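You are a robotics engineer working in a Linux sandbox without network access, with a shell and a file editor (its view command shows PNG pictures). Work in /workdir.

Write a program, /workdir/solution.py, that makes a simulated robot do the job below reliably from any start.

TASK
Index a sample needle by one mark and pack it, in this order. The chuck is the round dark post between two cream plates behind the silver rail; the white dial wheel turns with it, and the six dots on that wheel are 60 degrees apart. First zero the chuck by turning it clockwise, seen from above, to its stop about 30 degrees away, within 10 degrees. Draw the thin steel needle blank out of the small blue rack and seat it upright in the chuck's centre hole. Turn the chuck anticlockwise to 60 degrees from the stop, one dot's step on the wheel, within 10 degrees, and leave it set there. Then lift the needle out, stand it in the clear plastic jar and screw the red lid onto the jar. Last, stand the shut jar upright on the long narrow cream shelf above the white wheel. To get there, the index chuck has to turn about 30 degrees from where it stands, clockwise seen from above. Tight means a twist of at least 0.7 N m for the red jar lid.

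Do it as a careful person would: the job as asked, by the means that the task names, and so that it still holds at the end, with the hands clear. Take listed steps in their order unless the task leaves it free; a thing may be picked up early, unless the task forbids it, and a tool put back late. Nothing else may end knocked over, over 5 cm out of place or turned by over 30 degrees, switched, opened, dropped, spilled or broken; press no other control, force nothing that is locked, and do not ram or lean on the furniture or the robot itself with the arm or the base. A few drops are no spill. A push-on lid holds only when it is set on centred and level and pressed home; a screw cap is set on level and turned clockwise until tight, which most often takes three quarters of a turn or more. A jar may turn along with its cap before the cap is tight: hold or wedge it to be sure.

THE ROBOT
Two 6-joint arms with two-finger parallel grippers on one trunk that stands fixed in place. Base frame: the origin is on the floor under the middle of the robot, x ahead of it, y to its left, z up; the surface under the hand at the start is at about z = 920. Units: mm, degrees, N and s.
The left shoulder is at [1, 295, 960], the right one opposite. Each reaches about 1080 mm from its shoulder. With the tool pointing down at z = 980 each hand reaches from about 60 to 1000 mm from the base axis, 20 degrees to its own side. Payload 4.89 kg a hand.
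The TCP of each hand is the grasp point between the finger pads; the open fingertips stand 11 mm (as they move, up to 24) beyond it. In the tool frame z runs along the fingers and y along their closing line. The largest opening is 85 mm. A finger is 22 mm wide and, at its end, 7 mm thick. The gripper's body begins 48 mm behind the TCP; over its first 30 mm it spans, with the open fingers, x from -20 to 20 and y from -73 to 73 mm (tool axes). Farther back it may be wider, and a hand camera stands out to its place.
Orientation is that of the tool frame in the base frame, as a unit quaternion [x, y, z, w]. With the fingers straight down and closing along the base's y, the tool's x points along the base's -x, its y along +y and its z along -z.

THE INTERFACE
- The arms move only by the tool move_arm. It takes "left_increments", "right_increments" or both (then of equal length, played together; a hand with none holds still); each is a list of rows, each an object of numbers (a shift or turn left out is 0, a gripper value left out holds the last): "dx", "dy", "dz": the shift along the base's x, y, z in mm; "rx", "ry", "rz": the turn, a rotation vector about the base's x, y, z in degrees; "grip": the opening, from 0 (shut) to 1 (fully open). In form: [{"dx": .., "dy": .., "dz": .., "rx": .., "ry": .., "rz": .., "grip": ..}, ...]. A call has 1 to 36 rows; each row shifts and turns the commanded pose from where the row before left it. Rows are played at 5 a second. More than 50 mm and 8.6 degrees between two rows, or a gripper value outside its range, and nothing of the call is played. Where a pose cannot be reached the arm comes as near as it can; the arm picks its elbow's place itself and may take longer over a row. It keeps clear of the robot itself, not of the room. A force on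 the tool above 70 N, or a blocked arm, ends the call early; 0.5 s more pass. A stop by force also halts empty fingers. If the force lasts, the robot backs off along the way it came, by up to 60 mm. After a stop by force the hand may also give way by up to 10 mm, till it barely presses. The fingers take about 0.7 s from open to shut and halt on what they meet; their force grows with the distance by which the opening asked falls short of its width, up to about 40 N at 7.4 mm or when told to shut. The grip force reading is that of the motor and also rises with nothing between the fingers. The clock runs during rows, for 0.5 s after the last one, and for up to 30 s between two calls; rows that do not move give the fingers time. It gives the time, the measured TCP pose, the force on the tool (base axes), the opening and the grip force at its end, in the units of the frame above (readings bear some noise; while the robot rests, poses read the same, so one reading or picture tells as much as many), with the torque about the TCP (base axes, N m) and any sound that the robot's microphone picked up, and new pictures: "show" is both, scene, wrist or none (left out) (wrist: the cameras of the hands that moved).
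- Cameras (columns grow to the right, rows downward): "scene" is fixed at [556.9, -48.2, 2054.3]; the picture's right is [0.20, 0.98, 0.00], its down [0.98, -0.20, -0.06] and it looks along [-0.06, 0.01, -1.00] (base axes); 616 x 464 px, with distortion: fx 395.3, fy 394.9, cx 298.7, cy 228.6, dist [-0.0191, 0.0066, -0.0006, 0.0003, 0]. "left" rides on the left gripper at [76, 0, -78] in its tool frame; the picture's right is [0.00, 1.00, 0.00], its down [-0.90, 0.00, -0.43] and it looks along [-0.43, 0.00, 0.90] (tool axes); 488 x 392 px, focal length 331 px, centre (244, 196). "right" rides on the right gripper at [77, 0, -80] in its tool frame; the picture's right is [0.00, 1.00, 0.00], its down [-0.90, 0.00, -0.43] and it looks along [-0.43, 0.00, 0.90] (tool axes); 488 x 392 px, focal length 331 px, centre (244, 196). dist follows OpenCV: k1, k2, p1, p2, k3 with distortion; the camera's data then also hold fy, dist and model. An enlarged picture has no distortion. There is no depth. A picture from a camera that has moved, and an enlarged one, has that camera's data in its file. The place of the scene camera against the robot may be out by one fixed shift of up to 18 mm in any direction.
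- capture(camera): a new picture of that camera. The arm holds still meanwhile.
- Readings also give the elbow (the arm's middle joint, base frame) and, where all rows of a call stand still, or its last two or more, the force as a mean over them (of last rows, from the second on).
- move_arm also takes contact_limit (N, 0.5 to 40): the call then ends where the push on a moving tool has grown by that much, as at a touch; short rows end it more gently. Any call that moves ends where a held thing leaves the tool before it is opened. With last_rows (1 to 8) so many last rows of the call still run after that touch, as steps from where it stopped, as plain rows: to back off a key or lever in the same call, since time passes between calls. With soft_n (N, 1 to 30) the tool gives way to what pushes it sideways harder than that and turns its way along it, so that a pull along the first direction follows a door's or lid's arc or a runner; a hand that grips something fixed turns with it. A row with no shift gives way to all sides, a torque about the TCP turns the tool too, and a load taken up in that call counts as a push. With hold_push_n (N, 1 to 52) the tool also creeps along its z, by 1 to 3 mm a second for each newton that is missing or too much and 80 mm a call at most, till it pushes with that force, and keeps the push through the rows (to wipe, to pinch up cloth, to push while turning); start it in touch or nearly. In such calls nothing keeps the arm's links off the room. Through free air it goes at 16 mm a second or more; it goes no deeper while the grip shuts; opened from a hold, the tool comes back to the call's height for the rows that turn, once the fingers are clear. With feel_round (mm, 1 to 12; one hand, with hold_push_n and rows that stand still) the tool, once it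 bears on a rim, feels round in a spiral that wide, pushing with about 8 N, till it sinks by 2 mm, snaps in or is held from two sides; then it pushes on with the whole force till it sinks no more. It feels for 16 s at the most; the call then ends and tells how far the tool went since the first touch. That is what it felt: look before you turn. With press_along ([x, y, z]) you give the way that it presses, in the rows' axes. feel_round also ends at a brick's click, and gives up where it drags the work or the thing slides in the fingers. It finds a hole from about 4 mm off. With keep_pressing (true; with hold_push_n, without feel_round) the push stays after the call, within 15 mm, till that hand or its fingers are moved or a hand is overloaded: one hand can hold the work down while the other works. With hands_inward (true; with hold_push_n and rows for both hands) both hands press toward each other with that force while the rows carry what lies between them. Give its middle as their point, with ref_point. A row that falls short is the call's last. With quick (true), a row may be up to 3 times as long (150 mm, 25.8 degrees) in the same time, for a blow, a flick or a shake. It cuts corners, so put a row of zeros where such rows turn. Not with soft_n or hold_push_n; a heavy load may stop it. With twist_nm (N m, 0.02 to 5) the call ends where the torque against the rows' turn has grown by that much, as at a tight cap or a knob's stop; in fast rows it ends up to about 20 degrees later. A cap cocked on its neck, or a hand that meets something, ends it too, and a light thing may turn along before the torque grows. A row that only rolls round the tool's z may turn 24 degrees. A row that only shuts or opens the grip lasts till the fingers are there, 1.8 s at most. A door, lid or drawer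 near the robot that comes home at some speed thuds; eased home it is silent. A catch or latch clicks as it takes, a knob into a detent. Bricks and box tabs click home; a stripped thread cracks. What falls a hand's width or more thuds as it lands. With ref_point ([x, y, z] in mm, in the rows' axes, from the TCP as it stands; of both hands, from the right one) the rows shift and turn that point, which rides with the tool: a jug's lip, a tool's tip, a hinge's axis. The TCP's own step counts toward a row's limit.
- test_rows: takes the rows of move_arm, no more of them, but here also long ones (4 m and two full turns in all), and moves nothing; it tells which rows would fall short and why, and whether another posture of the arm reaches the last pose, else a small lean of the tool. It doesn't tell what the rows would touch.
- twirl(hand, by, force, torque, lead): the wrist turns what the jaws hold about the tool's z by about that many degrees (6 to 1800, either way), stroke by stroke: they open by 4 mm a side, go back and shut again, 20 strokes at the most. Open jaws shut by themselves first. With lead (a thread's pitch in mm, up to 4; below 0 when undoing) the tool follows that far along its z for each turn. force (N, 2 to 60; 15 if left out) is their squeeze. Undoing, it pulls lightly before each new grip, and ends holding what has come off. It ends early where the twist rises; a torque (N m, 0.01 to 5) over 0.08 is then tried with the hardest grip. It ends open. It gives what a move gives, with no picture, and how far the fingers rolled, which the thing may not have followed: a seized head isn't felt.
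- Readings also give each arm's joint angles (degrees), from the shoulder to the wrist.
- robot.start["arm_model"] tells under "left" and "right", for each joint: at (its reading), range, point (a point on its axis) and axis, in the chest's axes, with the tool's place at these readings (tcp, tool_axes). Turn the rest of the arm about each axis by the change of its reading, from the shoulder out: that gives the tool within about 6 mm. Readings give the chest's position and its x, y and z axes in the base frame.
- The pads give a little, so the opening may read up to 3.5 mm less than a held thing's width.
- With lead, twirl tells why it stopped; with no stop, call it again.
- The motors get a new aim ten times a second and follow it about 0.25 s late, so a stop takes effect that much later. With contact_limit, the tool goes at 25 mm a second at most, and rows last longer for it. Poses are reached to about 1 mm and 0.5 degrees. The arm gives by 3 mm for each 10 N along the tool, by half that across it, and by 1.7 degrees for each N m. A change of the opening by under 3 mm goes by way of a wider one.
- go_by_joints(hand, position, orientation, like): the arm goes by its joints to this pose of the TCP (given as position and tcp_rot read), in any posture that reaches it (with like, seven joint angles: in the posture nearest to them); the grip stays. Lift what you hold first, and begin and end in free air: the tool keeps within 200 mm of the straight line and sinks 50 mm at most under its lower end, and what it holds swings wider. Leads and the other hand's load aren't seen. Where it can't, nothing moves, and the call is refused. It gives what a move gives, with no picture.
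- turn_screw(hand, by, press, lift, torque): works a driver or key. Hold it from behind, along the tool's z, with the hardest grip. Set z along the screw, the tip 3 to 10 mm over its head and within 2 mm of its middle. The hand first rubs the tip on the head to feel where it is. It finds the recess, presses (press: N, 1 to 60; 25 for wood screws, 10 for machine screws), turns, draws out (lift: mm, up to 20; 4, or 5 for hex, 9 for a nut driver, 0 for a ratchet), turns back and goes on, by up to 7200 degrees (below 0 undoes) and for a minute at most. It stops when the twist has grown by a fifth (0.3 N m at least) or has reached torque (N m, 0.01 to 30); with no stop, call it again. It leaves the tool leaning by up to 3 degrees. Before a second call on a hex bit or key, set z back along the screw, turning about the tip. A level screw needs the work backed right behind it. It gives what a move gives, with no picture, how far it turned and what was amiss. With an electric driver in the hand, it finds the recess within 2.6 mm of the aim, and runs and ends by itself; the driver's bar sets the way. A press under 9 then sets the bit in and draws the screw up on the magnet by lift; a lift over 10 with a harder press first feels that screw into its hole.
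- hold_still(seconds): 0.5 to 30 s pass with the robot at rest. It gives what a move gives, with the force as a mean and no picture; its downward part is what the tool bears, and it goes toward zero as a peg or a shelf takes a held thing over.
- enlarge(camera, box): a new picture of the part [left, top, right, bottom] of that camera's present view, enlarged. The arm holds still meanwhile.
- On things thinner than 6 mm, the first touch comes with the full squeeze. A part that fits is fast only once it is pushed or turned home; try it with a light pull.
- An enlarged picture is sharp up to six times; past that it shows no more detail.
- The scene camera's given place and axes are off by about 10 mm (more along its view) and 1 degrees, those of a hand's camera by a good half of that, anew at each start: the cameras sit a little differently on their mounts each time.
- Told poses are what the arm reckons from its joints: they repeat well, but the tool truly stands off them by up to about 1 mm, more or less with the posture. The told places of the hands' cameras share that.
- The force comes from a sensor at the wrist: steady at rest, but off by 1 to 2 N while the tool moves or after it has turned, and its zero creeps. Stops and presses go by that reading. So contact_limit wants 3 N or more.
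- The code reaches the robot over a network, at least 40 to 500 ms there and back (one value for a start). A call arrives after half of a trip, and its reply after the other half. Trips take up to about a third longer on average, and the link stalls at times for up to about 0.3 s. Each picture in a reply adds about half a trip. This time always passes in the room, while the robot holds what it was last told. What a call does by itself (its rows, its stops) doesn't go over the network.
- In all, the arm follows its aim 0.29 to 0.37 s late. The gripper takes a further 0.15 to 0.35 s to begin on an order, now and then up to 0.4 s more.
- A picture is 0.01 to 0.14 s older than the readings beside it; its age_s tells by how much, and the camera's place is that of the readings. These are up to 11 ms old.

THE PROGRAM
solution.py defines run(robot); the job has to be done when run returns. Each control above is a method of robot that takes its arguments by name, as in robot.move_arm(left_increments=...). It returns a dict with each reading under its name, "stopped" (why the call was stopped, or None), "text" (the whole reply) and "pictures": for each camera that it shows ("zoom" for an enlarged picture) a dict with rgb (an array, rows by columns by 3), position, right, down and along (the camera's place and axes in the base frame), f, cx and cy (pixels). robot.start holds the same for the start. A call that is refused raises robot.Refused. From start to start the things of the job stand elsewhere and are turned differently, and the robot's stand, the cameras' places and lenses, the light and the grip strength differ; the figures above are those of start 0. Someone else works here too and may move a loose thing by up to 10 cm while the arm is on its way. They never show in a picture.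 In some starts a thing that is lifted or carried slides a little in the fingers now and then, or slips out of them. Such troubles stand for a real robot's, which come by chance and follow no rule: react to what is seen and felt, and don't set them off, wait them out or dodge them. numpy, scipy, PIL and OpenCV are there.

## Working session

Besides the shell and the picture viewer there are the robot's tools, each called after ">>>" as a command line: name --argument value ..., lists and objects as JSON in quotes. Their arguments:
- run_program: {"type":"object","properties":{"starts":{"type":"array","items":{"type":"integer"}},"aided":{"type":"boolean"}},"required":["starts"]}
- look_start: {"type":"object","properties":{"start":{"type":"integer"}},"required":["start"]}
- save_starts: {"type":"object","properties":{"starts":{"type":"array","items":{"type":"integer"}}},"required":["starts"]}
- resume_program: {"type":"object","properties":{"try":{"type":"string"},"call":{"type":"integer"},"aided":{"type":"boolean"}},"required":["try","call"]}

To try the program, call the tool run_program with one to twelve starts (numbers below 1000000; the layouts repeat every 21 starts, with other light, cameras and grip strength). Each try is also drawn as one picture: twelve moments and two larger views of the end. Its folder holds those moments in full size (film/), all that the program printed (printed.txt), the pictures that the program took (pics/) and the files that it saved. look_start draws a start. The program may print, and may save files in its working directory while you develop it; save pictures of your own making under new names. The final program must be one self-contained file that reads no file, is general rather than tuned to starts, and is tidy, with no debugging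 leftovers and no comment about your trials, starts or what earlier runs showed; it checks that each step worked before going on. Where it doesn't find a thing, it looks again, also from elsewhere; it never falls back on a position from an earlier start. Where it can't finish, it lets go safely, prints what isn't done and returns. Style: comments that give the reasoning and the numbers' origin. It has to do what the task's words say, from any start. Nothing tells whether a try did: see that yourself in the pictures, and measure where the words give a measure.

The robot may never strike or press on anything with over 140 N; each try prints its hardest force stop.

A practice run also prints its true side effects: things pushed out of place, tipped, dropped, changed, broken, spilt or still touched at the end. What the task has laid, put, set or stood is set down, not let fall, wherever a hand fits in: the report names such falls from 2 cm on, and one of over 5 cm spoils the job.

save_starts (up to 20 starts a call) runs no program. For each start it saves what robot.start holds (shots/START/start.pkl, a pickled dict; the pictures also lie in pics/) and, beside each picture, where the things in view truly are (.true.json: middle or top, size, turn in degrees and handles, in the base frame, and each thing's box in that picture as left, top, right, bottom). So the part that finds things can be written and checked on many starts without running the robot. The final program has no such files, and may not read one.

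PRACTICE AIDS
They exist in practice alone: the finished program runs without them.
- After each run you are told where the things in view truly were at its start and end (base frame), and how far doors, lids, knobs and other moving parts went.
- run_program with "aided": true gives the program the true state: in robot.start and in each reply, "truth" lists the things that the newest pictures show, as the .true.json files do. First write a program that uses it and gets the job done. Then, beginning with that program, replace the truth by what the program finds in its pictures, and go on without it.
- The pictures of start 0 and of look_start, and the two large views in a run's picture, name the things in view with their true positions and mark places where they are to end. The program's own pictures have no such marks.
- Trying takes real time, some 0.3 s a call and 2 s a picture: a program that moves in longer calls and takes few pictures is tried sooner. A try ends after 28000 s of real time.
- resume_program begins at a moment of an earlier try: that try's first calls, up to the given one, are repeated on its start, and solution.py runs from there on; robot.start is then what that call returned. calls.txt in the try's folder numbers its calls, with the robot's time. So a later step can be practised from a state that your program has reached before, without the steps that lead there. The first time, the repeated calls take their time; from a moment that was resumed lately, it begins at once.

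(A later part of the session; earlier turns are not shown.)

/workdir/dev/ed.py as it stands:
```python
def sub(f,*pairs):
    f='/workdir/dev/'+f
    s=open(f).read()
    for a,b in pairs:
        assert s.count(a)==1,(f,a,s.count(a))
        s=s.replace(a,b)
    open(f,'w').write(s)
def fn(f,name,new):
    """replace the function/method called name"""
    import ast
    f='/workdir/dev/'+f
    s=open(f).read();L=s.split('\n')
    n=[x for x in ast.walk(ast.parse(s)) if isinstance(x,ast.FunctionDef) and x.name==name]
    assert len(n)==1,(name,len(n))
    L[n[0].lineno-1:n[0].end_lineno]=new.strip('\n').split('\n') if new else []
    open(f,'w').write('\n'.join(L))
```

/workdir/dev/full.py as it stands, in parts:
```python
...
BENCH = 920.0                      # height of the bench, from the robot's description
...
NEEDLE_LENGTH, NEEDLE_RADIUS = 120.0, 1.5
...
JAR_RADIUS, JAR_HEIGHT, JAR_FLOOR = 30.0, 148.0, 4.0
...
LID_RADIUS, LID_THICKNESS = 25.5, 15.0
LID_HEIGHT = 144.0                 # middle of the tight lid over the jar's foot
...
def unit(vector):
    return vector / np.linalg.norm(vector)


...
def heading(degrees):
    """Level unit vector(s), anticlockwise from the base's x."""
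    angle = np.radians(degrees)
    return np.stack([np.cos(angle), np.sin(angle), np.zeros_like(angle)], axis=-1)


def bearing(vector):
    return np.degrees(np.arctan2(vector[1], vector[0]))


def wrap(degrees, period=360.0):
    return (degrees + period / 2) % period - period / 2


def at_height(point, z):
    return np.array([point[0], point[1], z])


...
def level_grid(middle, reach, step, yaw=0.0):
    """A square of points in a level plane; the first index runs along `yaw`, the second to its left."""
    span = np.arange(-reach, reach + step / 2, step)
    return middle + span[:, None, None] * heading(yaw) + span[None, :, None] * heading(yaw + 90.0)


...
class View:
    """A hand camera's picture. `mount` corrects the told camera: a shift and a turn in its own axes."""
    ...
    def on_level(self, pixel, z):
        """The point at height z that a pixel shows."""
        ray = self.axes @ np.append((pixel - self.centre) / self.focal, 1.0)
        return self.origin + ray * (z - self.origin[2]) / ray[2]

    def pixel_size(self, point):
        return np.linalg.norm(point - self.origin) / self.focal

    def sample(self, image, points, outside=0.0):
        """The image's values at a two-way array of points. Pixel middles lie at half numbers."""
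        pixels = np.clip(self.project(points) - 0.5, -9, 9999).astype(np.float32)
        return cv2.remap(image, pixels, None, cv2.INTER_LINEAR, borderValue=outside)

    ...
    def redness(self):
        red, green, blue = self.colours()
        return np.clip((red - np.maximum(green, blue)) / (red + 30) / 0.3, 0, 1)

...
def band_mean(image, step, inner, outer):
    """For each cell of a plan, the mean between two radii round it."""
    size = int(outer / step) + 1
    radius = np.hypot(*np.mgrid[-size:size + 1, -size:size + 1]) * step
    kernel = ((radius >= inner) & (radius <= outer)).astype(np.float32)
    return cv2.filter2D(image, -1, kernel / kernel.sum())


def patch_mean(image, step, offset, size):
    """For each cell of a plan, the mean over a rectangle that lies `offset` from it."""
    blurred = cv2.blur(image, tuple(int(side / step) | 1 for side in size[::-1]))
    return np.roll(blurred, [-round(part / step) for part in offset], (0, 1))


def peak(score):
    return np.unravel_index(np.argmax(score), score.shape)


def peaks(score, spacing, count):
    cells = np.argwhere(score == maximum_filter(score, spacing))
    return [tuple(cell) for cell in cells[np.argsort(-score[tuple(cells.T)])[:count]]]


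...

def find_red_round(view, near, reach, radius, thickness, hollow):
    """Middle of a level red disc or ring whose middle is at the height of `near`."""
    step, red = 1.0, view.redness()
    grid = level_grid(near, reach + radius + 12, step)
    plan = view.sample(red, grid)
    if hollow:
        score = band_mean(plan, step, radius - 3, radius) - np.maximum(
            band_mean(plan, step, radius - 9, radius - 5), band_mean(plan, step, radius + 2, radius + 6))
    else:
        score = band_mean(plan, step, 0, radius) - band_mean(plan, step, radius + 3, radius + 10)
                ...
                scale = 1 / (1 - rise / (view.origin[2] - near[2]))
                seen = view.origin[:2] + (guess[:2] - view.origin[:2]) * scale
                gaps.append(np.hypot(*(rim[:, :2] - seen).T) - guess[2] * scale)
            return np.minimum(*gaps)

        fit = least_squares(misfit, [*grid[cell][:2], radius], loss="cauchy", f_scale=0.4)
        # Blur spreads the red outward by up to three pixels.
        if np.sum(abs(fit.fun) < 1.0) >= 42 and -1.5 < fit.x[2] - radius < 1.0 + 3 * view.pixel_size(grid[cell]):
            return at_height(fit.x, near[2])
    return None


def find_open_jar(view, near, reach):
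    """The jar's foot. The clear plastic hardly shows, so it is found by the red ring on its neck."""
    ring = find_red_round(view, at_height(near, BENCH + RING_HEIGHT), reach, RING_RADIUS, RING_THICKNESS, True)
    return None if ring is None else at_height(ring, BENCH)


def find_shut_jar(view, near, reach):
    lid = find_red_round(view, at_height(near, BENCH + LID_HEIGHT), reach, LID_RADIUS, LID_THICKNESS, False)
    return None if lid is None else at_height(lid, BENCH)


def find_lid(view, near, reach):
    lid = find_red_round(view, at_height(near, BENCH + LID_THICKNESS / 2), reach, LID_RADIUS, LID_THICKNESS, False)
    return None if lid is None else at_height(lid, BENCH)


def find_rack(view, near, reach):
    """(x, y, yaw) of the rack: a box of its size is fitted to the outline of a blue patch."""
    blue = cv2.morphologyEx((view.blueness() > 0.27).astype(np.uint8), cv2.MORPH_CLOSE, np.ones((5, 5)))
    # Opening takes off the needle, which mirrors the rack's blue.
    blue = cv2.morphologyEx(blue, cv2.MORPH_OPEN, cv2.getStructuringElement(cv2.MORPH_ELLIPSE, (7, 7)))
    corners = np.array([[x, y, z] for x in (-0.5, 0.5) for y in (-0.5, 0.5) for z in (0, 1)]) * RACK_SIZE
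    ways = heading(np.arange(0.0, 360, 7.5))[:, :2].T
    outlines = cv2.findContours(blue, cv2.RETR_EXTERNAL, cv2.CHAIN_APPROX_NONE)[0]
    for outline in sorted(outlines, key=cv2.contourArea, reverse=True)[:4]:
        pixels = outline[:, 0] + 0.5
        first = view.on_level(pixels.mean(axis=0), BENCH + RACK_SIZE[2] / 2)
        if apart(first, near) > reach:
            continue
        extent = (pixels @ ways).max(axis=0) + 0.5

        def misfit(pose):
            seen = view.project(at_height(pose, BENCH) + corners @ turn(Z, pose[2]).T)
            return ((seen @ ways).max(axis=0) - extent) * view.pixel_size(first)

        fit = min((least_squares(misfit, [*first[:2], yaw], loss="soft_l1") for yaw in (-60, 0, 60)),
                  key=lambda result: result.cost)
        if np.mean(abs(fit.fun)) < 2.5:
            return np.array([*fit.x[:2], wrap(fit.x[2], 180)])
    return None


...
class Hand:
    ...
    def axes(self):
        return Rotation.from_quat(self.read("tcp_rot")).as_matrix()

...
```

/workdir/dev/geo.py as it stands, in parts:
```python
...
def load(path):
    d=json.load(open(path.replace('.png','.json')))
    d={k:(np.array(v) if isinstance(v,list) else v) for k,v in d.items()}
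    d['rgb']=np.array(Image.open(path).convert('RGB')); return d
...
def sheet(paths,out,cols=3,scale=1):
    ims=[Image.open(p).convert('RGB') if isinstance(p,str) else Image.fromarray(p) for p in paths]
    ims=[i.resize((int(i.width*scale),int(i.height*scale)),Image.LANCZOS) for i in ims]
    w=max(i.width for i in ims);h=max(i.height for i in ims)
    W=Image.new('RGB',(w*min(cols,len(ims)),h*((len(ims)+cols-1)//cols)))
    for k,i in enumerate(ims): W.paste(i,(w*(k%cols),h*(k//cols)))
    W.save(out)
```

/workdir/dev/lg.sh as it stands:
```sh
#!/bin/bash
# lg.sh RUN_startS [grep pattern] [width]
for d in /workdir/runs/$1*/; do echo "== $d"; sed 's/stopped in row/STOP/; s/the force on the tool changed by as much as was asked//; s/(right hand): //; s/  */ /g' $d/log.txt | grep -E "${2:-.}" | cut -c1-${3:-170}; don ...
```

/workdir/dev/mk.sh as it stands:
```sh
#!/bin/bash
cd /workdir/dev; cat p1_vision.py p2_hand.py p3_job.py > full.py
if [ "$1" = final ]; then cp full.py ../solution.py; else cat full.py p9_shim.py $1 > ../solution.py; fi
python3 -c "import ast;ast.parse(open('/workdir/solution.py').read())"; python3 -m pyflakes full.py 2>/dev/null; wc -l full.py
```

>>> resume_program --try "025_start2105" --call 140 --aided true

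```text
start 2105: the program ran to its end; ended at 377 s after 40 calls; force stops 0; side effects: needle jar is still touched; picture: runs/026_start2105/film.png
truly, at the start (base frame, mm): index chuck middle [685.0, -183.0, 1006.0], turned to 30.0 degrees (shut 0.0, open 240.0); needle blank middle [366.0, 140.0, 986.0], turned -90.0 degrees; index chuck bore top [685.0, -183.0, 1000.0], turned -60.0 degrees; needle jar middle [460.0, -161.0, 994.0], turned -113.0 degrees; narrow feed shelf top [800.0, -40.0, 1078.0], turned -90.0 degrees; blue needle rack middle [400.0, 142.0, 942.0], turned 0.0 degrees; needle pallet middle [711.0, -372.0, 1196.0], turned -90.0 degrees; needle pallet middle [710.0, -371.0, 1176.0], turned -90.0 degrees; needle pallet middle [711.0, -373.0, 1155.0], turned -89.0 degrees; needle pallet middle [710.0, -372.0, 1135.0], turned -90.0 degrees; red jar lid middle [380.0, -200.0, 927.0], turned -90.0 degrees; banded card pack middle [402.0, 295.0, 957.0], turned -90.0 degrees; needle pallet middle [711.0, -371.0, 1114.0], turned -91.0 degrees; needle pallet middle [710.0, -373.0, 1094.0], turned -90.0 degrees; card holder middle [400.0, 295.0, 950.0], turned -90.0 degrees; white index wheel middle [654.0, 18.0, 975.0], turned to 30.0 degrees (shut 0.0, open 240.0)
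truly, at the end (base frame, mm): index chuck middle [685.0, -183.0, 1006.0], turned to 61.1 degrees (shut 0.0, open 240.0); needle blank middle [476.0, -110.0, 983.0], turned -73.0 degrees; index chuck bore top [685.0, -183.0, 1000.0], turned -29.0 degrees; needle jar middle [479.0, -119.0, 994.0], turned -127.0 degrees; narrow feed shelf top [800.0, -40.0, 1078.0], turned -90.0 degrees; red jar lid middle [479.0, -119.0, 1064.0], turned 157.0 degrees; white index wheel middle [654.0, 18.0, 975.0], turned to 61.1 degrees (shut 0.0, open 240.0); blue needle rack middle [400.0, 142.0, 942.0], turned 0.0 degrees; needle pallet middle [710.0, -371.0, 1053.0], turned -90.0 degrees; needle pallet middle [711.0, -372.0, 1073.0], turned -90.0 degrees; needle pallet middle [710.0, -373.0, 1094.0], turned -90.0 degrees; needle pallet middle [711.0, -371.0, 1114.0], turned -91.0 degrees; needle pallet middle [711.0, -373.0, 1033.0], turned -90.0 degrees; needle pallet middle [710.0, -372.0, 1135.0], turned -90.0 degrees; needle pallet middle [710.0, -372.0, 1012.0], turned -90.0 degrees; needle pallet middle [711.0, -371.0, 992.0], turned -90.0 degrees
truly, parts that move: index chuck turns from 0 (shut) to 240 (open) degrees: 30 at the start, 0.5 to 61.1 on the way, 61.1 at the end; white index wheel turns from 0 (shut) to 240 (open) degrees: 30 at the start, 0.5 to 61.1 on the way, 61.1 at the end
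a j6 84 M 0.29 -1.12 G 39.6 39.7 lid -166.0 jar -115.0
t j6 87 M 0.43 -1.24 G 39.8 39.0 lid -169.0 jar -115.0
t j6 90 M 0.54 -1.28 G 40.0 39.1 lid -172.0 jar -115.0
t j6 92 M 0.67 -1.45 G 39.8 39.9 lid -175.0 jar -115.0
t j6 95 M 0.75 -1.52 G 39.9 39.6 lid -177.0 jar -116.0
t j6 99 M 0.61 -1.39 G 39.5 37.7 lid 179.0 jar -119.0
t j6 102 M 0.48 -1.24 G 40.5 35.4 lid 176.0 jar -122.0
t j6 104 M 0.7 -1.47 G 39.4 34.6 lid 174.0 jar -125.0
t j6 107 M 0.91 -1.71 G 39.2 34.8 lid 171.0 jar -125.0
rel j6 106 M -0.01 -0.7 G 0.2 34.1 lid 173.0 jar -124.0
grip j6 109 M -0.01 -0.76 G 39.8 34.9 lid 173.0 jar -124.0
t j6 110 M 0.73 -1.46 G 39.6 34.8 lid 171.0 jar -125.0
t j6 113 M 0.95 -1.74 G 39.4 34.2 lid 169.0 jar -126.0
t j6 116 M 1.1 -1.89 G 39.6 34.1 lid 166.0 jar -127.0
t j6 119 M 1.21 -2.0 G 39.6 34.3 lid 163.0 jar -128.0
t j6 122 M 1.28 -2.06 G 39.7 34.3 lid 160.0 jar -128.0
t j6 124 M 1.3 -2.08 G 39.0 34.1 lid 157.0 jar -128.0
rel j6 127 M -0.02 -0.77 G 0.1 33.9 lid 160.0 jar -126.0
twirl j6 92 M -0.02 -0.75 G 0.1 35.8 lid 157.0 jar -127.0
['t: 376.6', 'fingers rolled: 10.0', 'strokes: 2', 'stopped: the twist at the wrist rose to the torque asked for']
```

```bash
cd /workdir/dev && ./lg.sh 025_start2108 . 190 | tail -8 | head -5;  ./lg.sh 025_start2112 . 220 | tail -7 | head -4; python3 - <<'EOF'
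from geo import *
import glob
sheet([sorted(glob.glob(f'/workdir/runs/025_start{s}/pics/*_{c}.png'))[-1] for s,c in((2108,'right'),(2108,'scene'),(2112,'right'))],'m.png',3,1)
EOF
```

```text
40 66.7s draw_needle>grip r [ 403.2 144.8 1058.5] F[ 0.1 -0.1 -0.5] Mz 0.02 o3.1 j6 2 
41 69.5s take_needle_from_rack>draw_needle r [ 405.1 143.3 1104.1] F[-0.1 0.4 -0.1] Mz -0.02 o3.1 j6 2 
42 71.2s seat_needle>sight_tip r [ 404.6 143.1 1230. ] F[-0.5 0.4 0.1] Mz -0.01 o3.1 j6 3 
43 73.4s seat_needle>sight_tip r [ 501.8 -48.3 1230.8] F[-1. 0.7 1. ] Mz 0.02 o0.0 j6 14 STOP 8 the held thing left the tool {'heard': 'thud'}
!!! TROUBLE what the right hand held has slipped out
76 144.5s take_needle_from_chuck>draw_needle r [ 686.2 -132.9 1131.8] F[0.4 1. 0. ] Mz -0.01 o24.1 j6 28 
77 146.6s draw_needle>grip r [ 686.2 -132.9 1131.8] F[ 0.3 0.7 -0.1] Mz -0.02 o3.1 j6 28 
78 150.0s take_needle_from_chuck>draw_needle r [ 686. -133. 1177.3] F[ 0.2 0.1 -0.7] Mz -0.01 o0.0 j6 28 STOP 11 the held thing left the tool 
!!! TROUBLE what the right hand held has slipped out
```

View /workdir/dev/m.png

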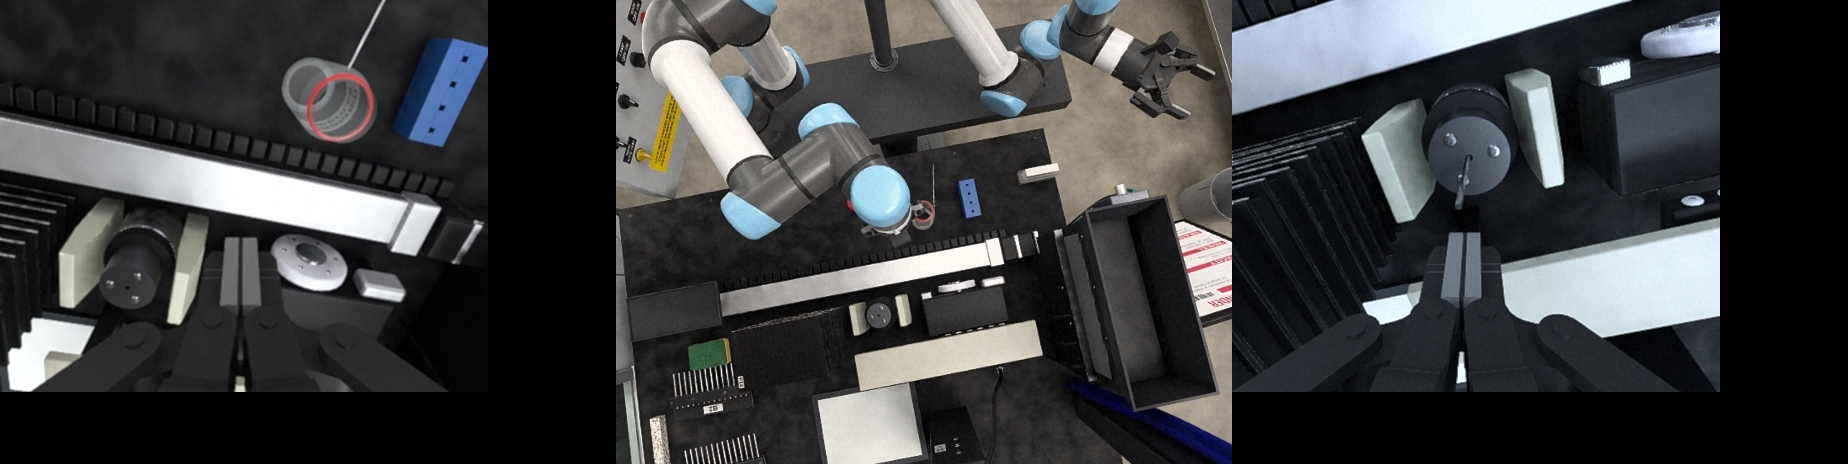

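```bash
cd /workdir/dev && python3 - <<'EOF'
from ed import *
sub('p1_vision.py',('''def find_red_round(view, near, reach, radius, thickness, hollow):
    """Middle of a level red disc or ring whose middle is at the height of `near`."""''',
'''def find_red_round(view, near, reach, radius, thickness, hollow):
    """Middle and seeming radius of a level red disc or ring, taken to be at the height of `near`."""'''),
('''            return at_height(fit.x, near[2])
    return None
''','''            return at_height(fit.x, near[2]), fit.x[2]
    return None, None
'''),
('    ring = find_red_round','    ring, _ = find_red_round'),
('    lid = find_red_round(view, at_height(near, BENCH + LID_HEIGHT)','    lid, _ = find_red_round(view, at_height(near, BENCH + LID_HEIGHT)'),
('    lid = find_red_round(view, at_height(near, BENCH + LID_THICKNESS','    lid, _ = find_red_round(view, at_height(near, BENCH + LID_THICKNESS'),
('''def find_rack(''','''def find_held_lid(view, near):
    """Middle of the lid between the fingers. It may have slid, so its distance is taken from its size."""
    for rise in (0, 4, -4, 8, -8, 12, 16, 20, 24):
        lid, radius = find_red_round(view, near + rise * Z, 20, LID_RADIUS, LID_THICKNESS, False)
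        if lid is not None:
            return view.origin + (lid - view.origin) * LID_RADIUS / (radius - view.pixel_size(lid))
    return None


def find_rack('''))
EOF
./mk.sh; cat > tv4.py <<'EOF'
import glob,pickle,re
from geo import *
import full as F
np.set_printoptions(precision=1,suppress=True,linewidth=200)
for d in sorted(glob.glob('/workdir/runs/025_*')):
    L=[l for l in open(d+'/log.txt') if re.match(r'\d+ ',l)]
    st=pickle.load(open(d+'/state.pkl','rb'));mount=pickle.loads(st[max(st)])[2][1]['mount']
    pics=[x for x in sorted(glob.glob(d+'/pics/*.png')) if '000_' not in x];k=0;out=[]
    for l in L:
        if l.strip().endswith(('capture','enlarge')):
            if 'shut_jar>take_lid capture' in l or ' shut_jar capture' in l:
                v=F.View(load(pics[k]),mount);f=F.find_held_lid(v,pos-17.5*F.Z)
                x=F.unit(F.at_height(v.origin-pos,0));R=np.c_[x,np.cross(-F.Z,x),-F.Z]
                out.append(None if f is None else (f-pos)@R)
            k+=1
        elif ' r [' in l: pos=np.array(l.split(' r [')[1].split(']')[0].split(),float)
    print(d[-4:],*out)
EOF
python3 tv4.py
```

```text
1029 full.py
2100 [ 0.2 -0.4 16.7] [ 2.5  0.5 17.2] [ 2.3  0.4 16.6] [ 4.8  0.1 14.2] [ 5.6 -0.1 13.9]
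2101 [ 0.7 -0.6 19.4] [-1.6  1.  20.8] [ 1.3  1.2 17. ] [ 2.1  0.9 16.7] [ 2.6  1.1 16.3]
2102 [ 2.5 -0.9 15.4] [ 3.3 -0.5 15.1] [ 3.6 -0.3 14.5] [ 5.1 -0.3 13.6] [ 6.2 -0.6 13.3]
2105 [-1.4  0.  20.6] [-1.4  0.5 21.1] [-0.5  0.3 19.9] [ 2.   0.5 17.8] [ 1.9  0.3 18. ]
2106 [ 1.8 -0.4 14.7] [ 0.1 -0.3 14.2] [-0.5 -0.2 13.8] [-0.9 -0.6 14.5] [ 3.4 -0.6 11.3]
2107 [-1.5  0.5 19.9] [-3.5 -0.3 20.2] [-4.  -0.2 21. ] [-4.3 -0.4 21.7] [ 0.8 -0.5 16.7]
2108
2109 [-0.1  0.3 17.6] [-0.9 -1.  17.9] [-2.2 -0.9 18.7] [ 3.5 -1.  13.4] [ 3.3 -1.1 13.6]
2112
2113 None [ 2.1  1.  13.5] [ 2.9  0.8 12.1] [5.7 0.5 9.6] [5.5 0.8 9.7]
2114 [-2.4  0.5 20.9] [-3.9 -0.5 21.5] [-4.1 -0.9 22.1] [ 0.6 -0.8 16.7] [ 0.5 -0.9 17.2]
2115 [-1.8  1.  21.3] [-4.1 -0.2 22.7] [-0.7 -0.4 18.9] [ 0.2 -0.2 18.5] [ 0.5 -0.5 17.9]
```

```bash
cd /workdir/dev && python3 - <<'EOF'
from ed import *
sub('p1_vision.py',('''Middle and seeming radius of a level red disc or ring, taken to be at the height of `near`.''','''Middle of a level red disc or ring whose middle is at the height of `near`.'''),
('''            return at_height(fit.x, near[2]), fit.x[2]
    return None, None
''','''            return at_height(fit.x, near[2])
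    return None
'''),
('    ring, _ = find_red_round','    ring = find_red_round'),
('    lid, _ = find_red_round(view, at_height(near, BENCH + LID_HEIGHT)','    lid = find_red_round(view, at_height(near, BENCH + LID_HEIGHT)'),
('    lid, _ = find_red_round(view, at_height(near, BENCH + LID_THICKNESS','    lid = find_red_round(view, at_height(near, BENCH + LID_THICKNESS'))
fn('p1_vision.py','find_held_lid','''
def find_lying_jar(view, near, reach):
    """(x, y, bearing of the lid) of the shut jar on its side: a red bar across the end of a pale one."""
    step, red, shade = 3.0, view.redness(), view.shade()
    grid = level_grid(at_height(near, BENCH + JAR_RADIUS), reach + 70, step)
    best = (0.25, None)
    for cell in peaks(band_mean(view.sample(red, grid), step, 0, 20), 21, 3):
        for yaw in np.arange(-180.0, 180, 2.5):
            around = level_grid(grid[cell] - 66 * heading(yaw), 120, step, yaw)
            reds, shades = view.sample(red, around), view.sample(shade, around, float(np.median(shade)))
            lid = patch_mean(reds, step, (69, 0), (12, 45)) - patch_mean(reds, step, (0, 0), (80, 50))
            # Both of the body's long sides must stand out from what lies beside them.
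            sides = [patch_mean(np.tanh(3 * (shades - np.roll(shades, -side * 4, 1))), step, (-15, side * 24), (100, 6))
                     for side in (-1, 1)]
            score = np.maximum(lid, 0) * sum(sides) / 2
            if score.max() > best[0]:
                best = score.max(), np.array([*around[peak(score)][:2], yaw])
    return best[1]
''')
open('p1_vision.py','a').write('''

def find_bright_rods(view, near, reach):
    """(x, y, yaw) of the thin bright lines that could be a lying needle, the likeliest first."""
    shade = view.shade()
    grid = level_grid(at_height(near, BENCH + NEEDLE_RADIUS), reach + NEEDLE_LENGTH / 2, 1.0)
    ridges = cv2.morphologyEx(view.sample(shade, grid, 9.0), cv2.MORPH_TOPHAT, np.ones((7, 7))) > 0.3
    pieces = cv2.HoughLinesP(ridges.astype(np.uint8), 1, np.radians(0.5), 40, minLineLength=45, maxLineGap=5)
    along, offsets, rods = np.arange(-170.0, 171.0), np.arange(-5.0, 5.1, 0.5), []
    for column, row, last_column, last_row in [] if pieces is None else pieces.reshape(-1, 4):
        start, end = grid[row, column], grid[last_row, last_column]
        for _ in range(3):
            # Follow the piece as far as it outshines both of its sides, and centre it on that stretch.
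            line = (start + end) / 2 + along[:, None] * unit(end - start)
            across = np.cross(Z, unit(end - start))
            strip = view.sample(shade, line[:, None] + offsets[:, None] * across, np.nan)
            shine = np.maximum(np.nan_to_num(strip - strip[:, [0, -1]].max(axis=1, keepdims=True)), 0)
            gain = np.cumsum(np.minimum(shine[:, 7:14].max(axis=1), 0.6) - 0.25)
            first, last = gain[:170].argmin(), 171 + gain[171:].argmax()
            weights = shine[first:last + 1].sum(axis=1) + 1e-3
            drift = np.polyfit(along[first:last + 1], shine[first:last + 1] @ offsets / weights, 1, w=weights)
            start, end = (line[place] + np.polyval(drift, along[place]) * across for place in (first, last))
        # Part of it may be hidden, and a raised end makes it seem longer or shorter.
        if 0.6 < (last - first) / NEEDLE_LENGTH < 1.2 and gain[last] - gain[first] > 0.2 * (last - first):
            rods.append((gain[last] - gain[first], np.array([*(start + end)[:2] / 2, wrap(bearing(end - start), 180)])))
    return [rod for _, rod in sorted(rods, key=lambda entry: -entry[0])]
''')
EOF
./mk.sh; cat > tv5.py <<'EOF'
import glob,time,collections
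from geo import *
import full as F
np.set_printoptions(precision=1,suppress=True,linewidth=200)
n=0;t=time.time();c=collections.Counter()
for f in sorted(glob.glob('/workdir/runs/02[0245]_*/pics/*_right.png')):
    v=F.View(load(f));near=v.on_level(v.centre,920)
    if v.origin[2]<1200 or v.axes[2,2]>-.85: continue
    n+=1;r=[x for x in F.find_bright_rods(v,near-70*F.X,330) if 275<x[0]<625]
    if r: print(f[14:27],f[-13:-10],v.origin.round(),len(r),r[0])
print(n,(time.time()-t)/n)
EOF
python3 tv5.py
```

```text
1065 full.py
020_start2005 000 [ 276. -160. 1358.] 3 [ 283.8 -124.4   89.5]
020_start2005 106 [ 295.    1. 1389.] 6 [311.4  39.8 -22.2]
020_start3006 105 [ 257.  -27. 1310.] 4 [569.5  81.1  89.9]
020_start3006 125 [ 257.  -27. 1310.] 2 [569.   75.8  89.8]
020_start4008 191 [ 294. -181. 1390.] 1 [ 308.7 -429.9  -86.5]
020_start4008 200 [ 294. -181. 1390.] 1 [ 308.5 -430.3  -86.7]
022_start2005 111 [ 530.  -98. 1330.] 5 [ 532.1 -105.7  -57.3]
024_start2005 112 [ 322.    1. 1310.] 5 [428.2 -53.7 -51.5]
024_start2005 115 [ 263.   41. 1209.] 6 [425.5 -52.9 -51.4]
024_start2005 119 [ 292.  -26. 1210.] 6 [420.9 -40.5 -51.6]
239 0.09313963247642358
```

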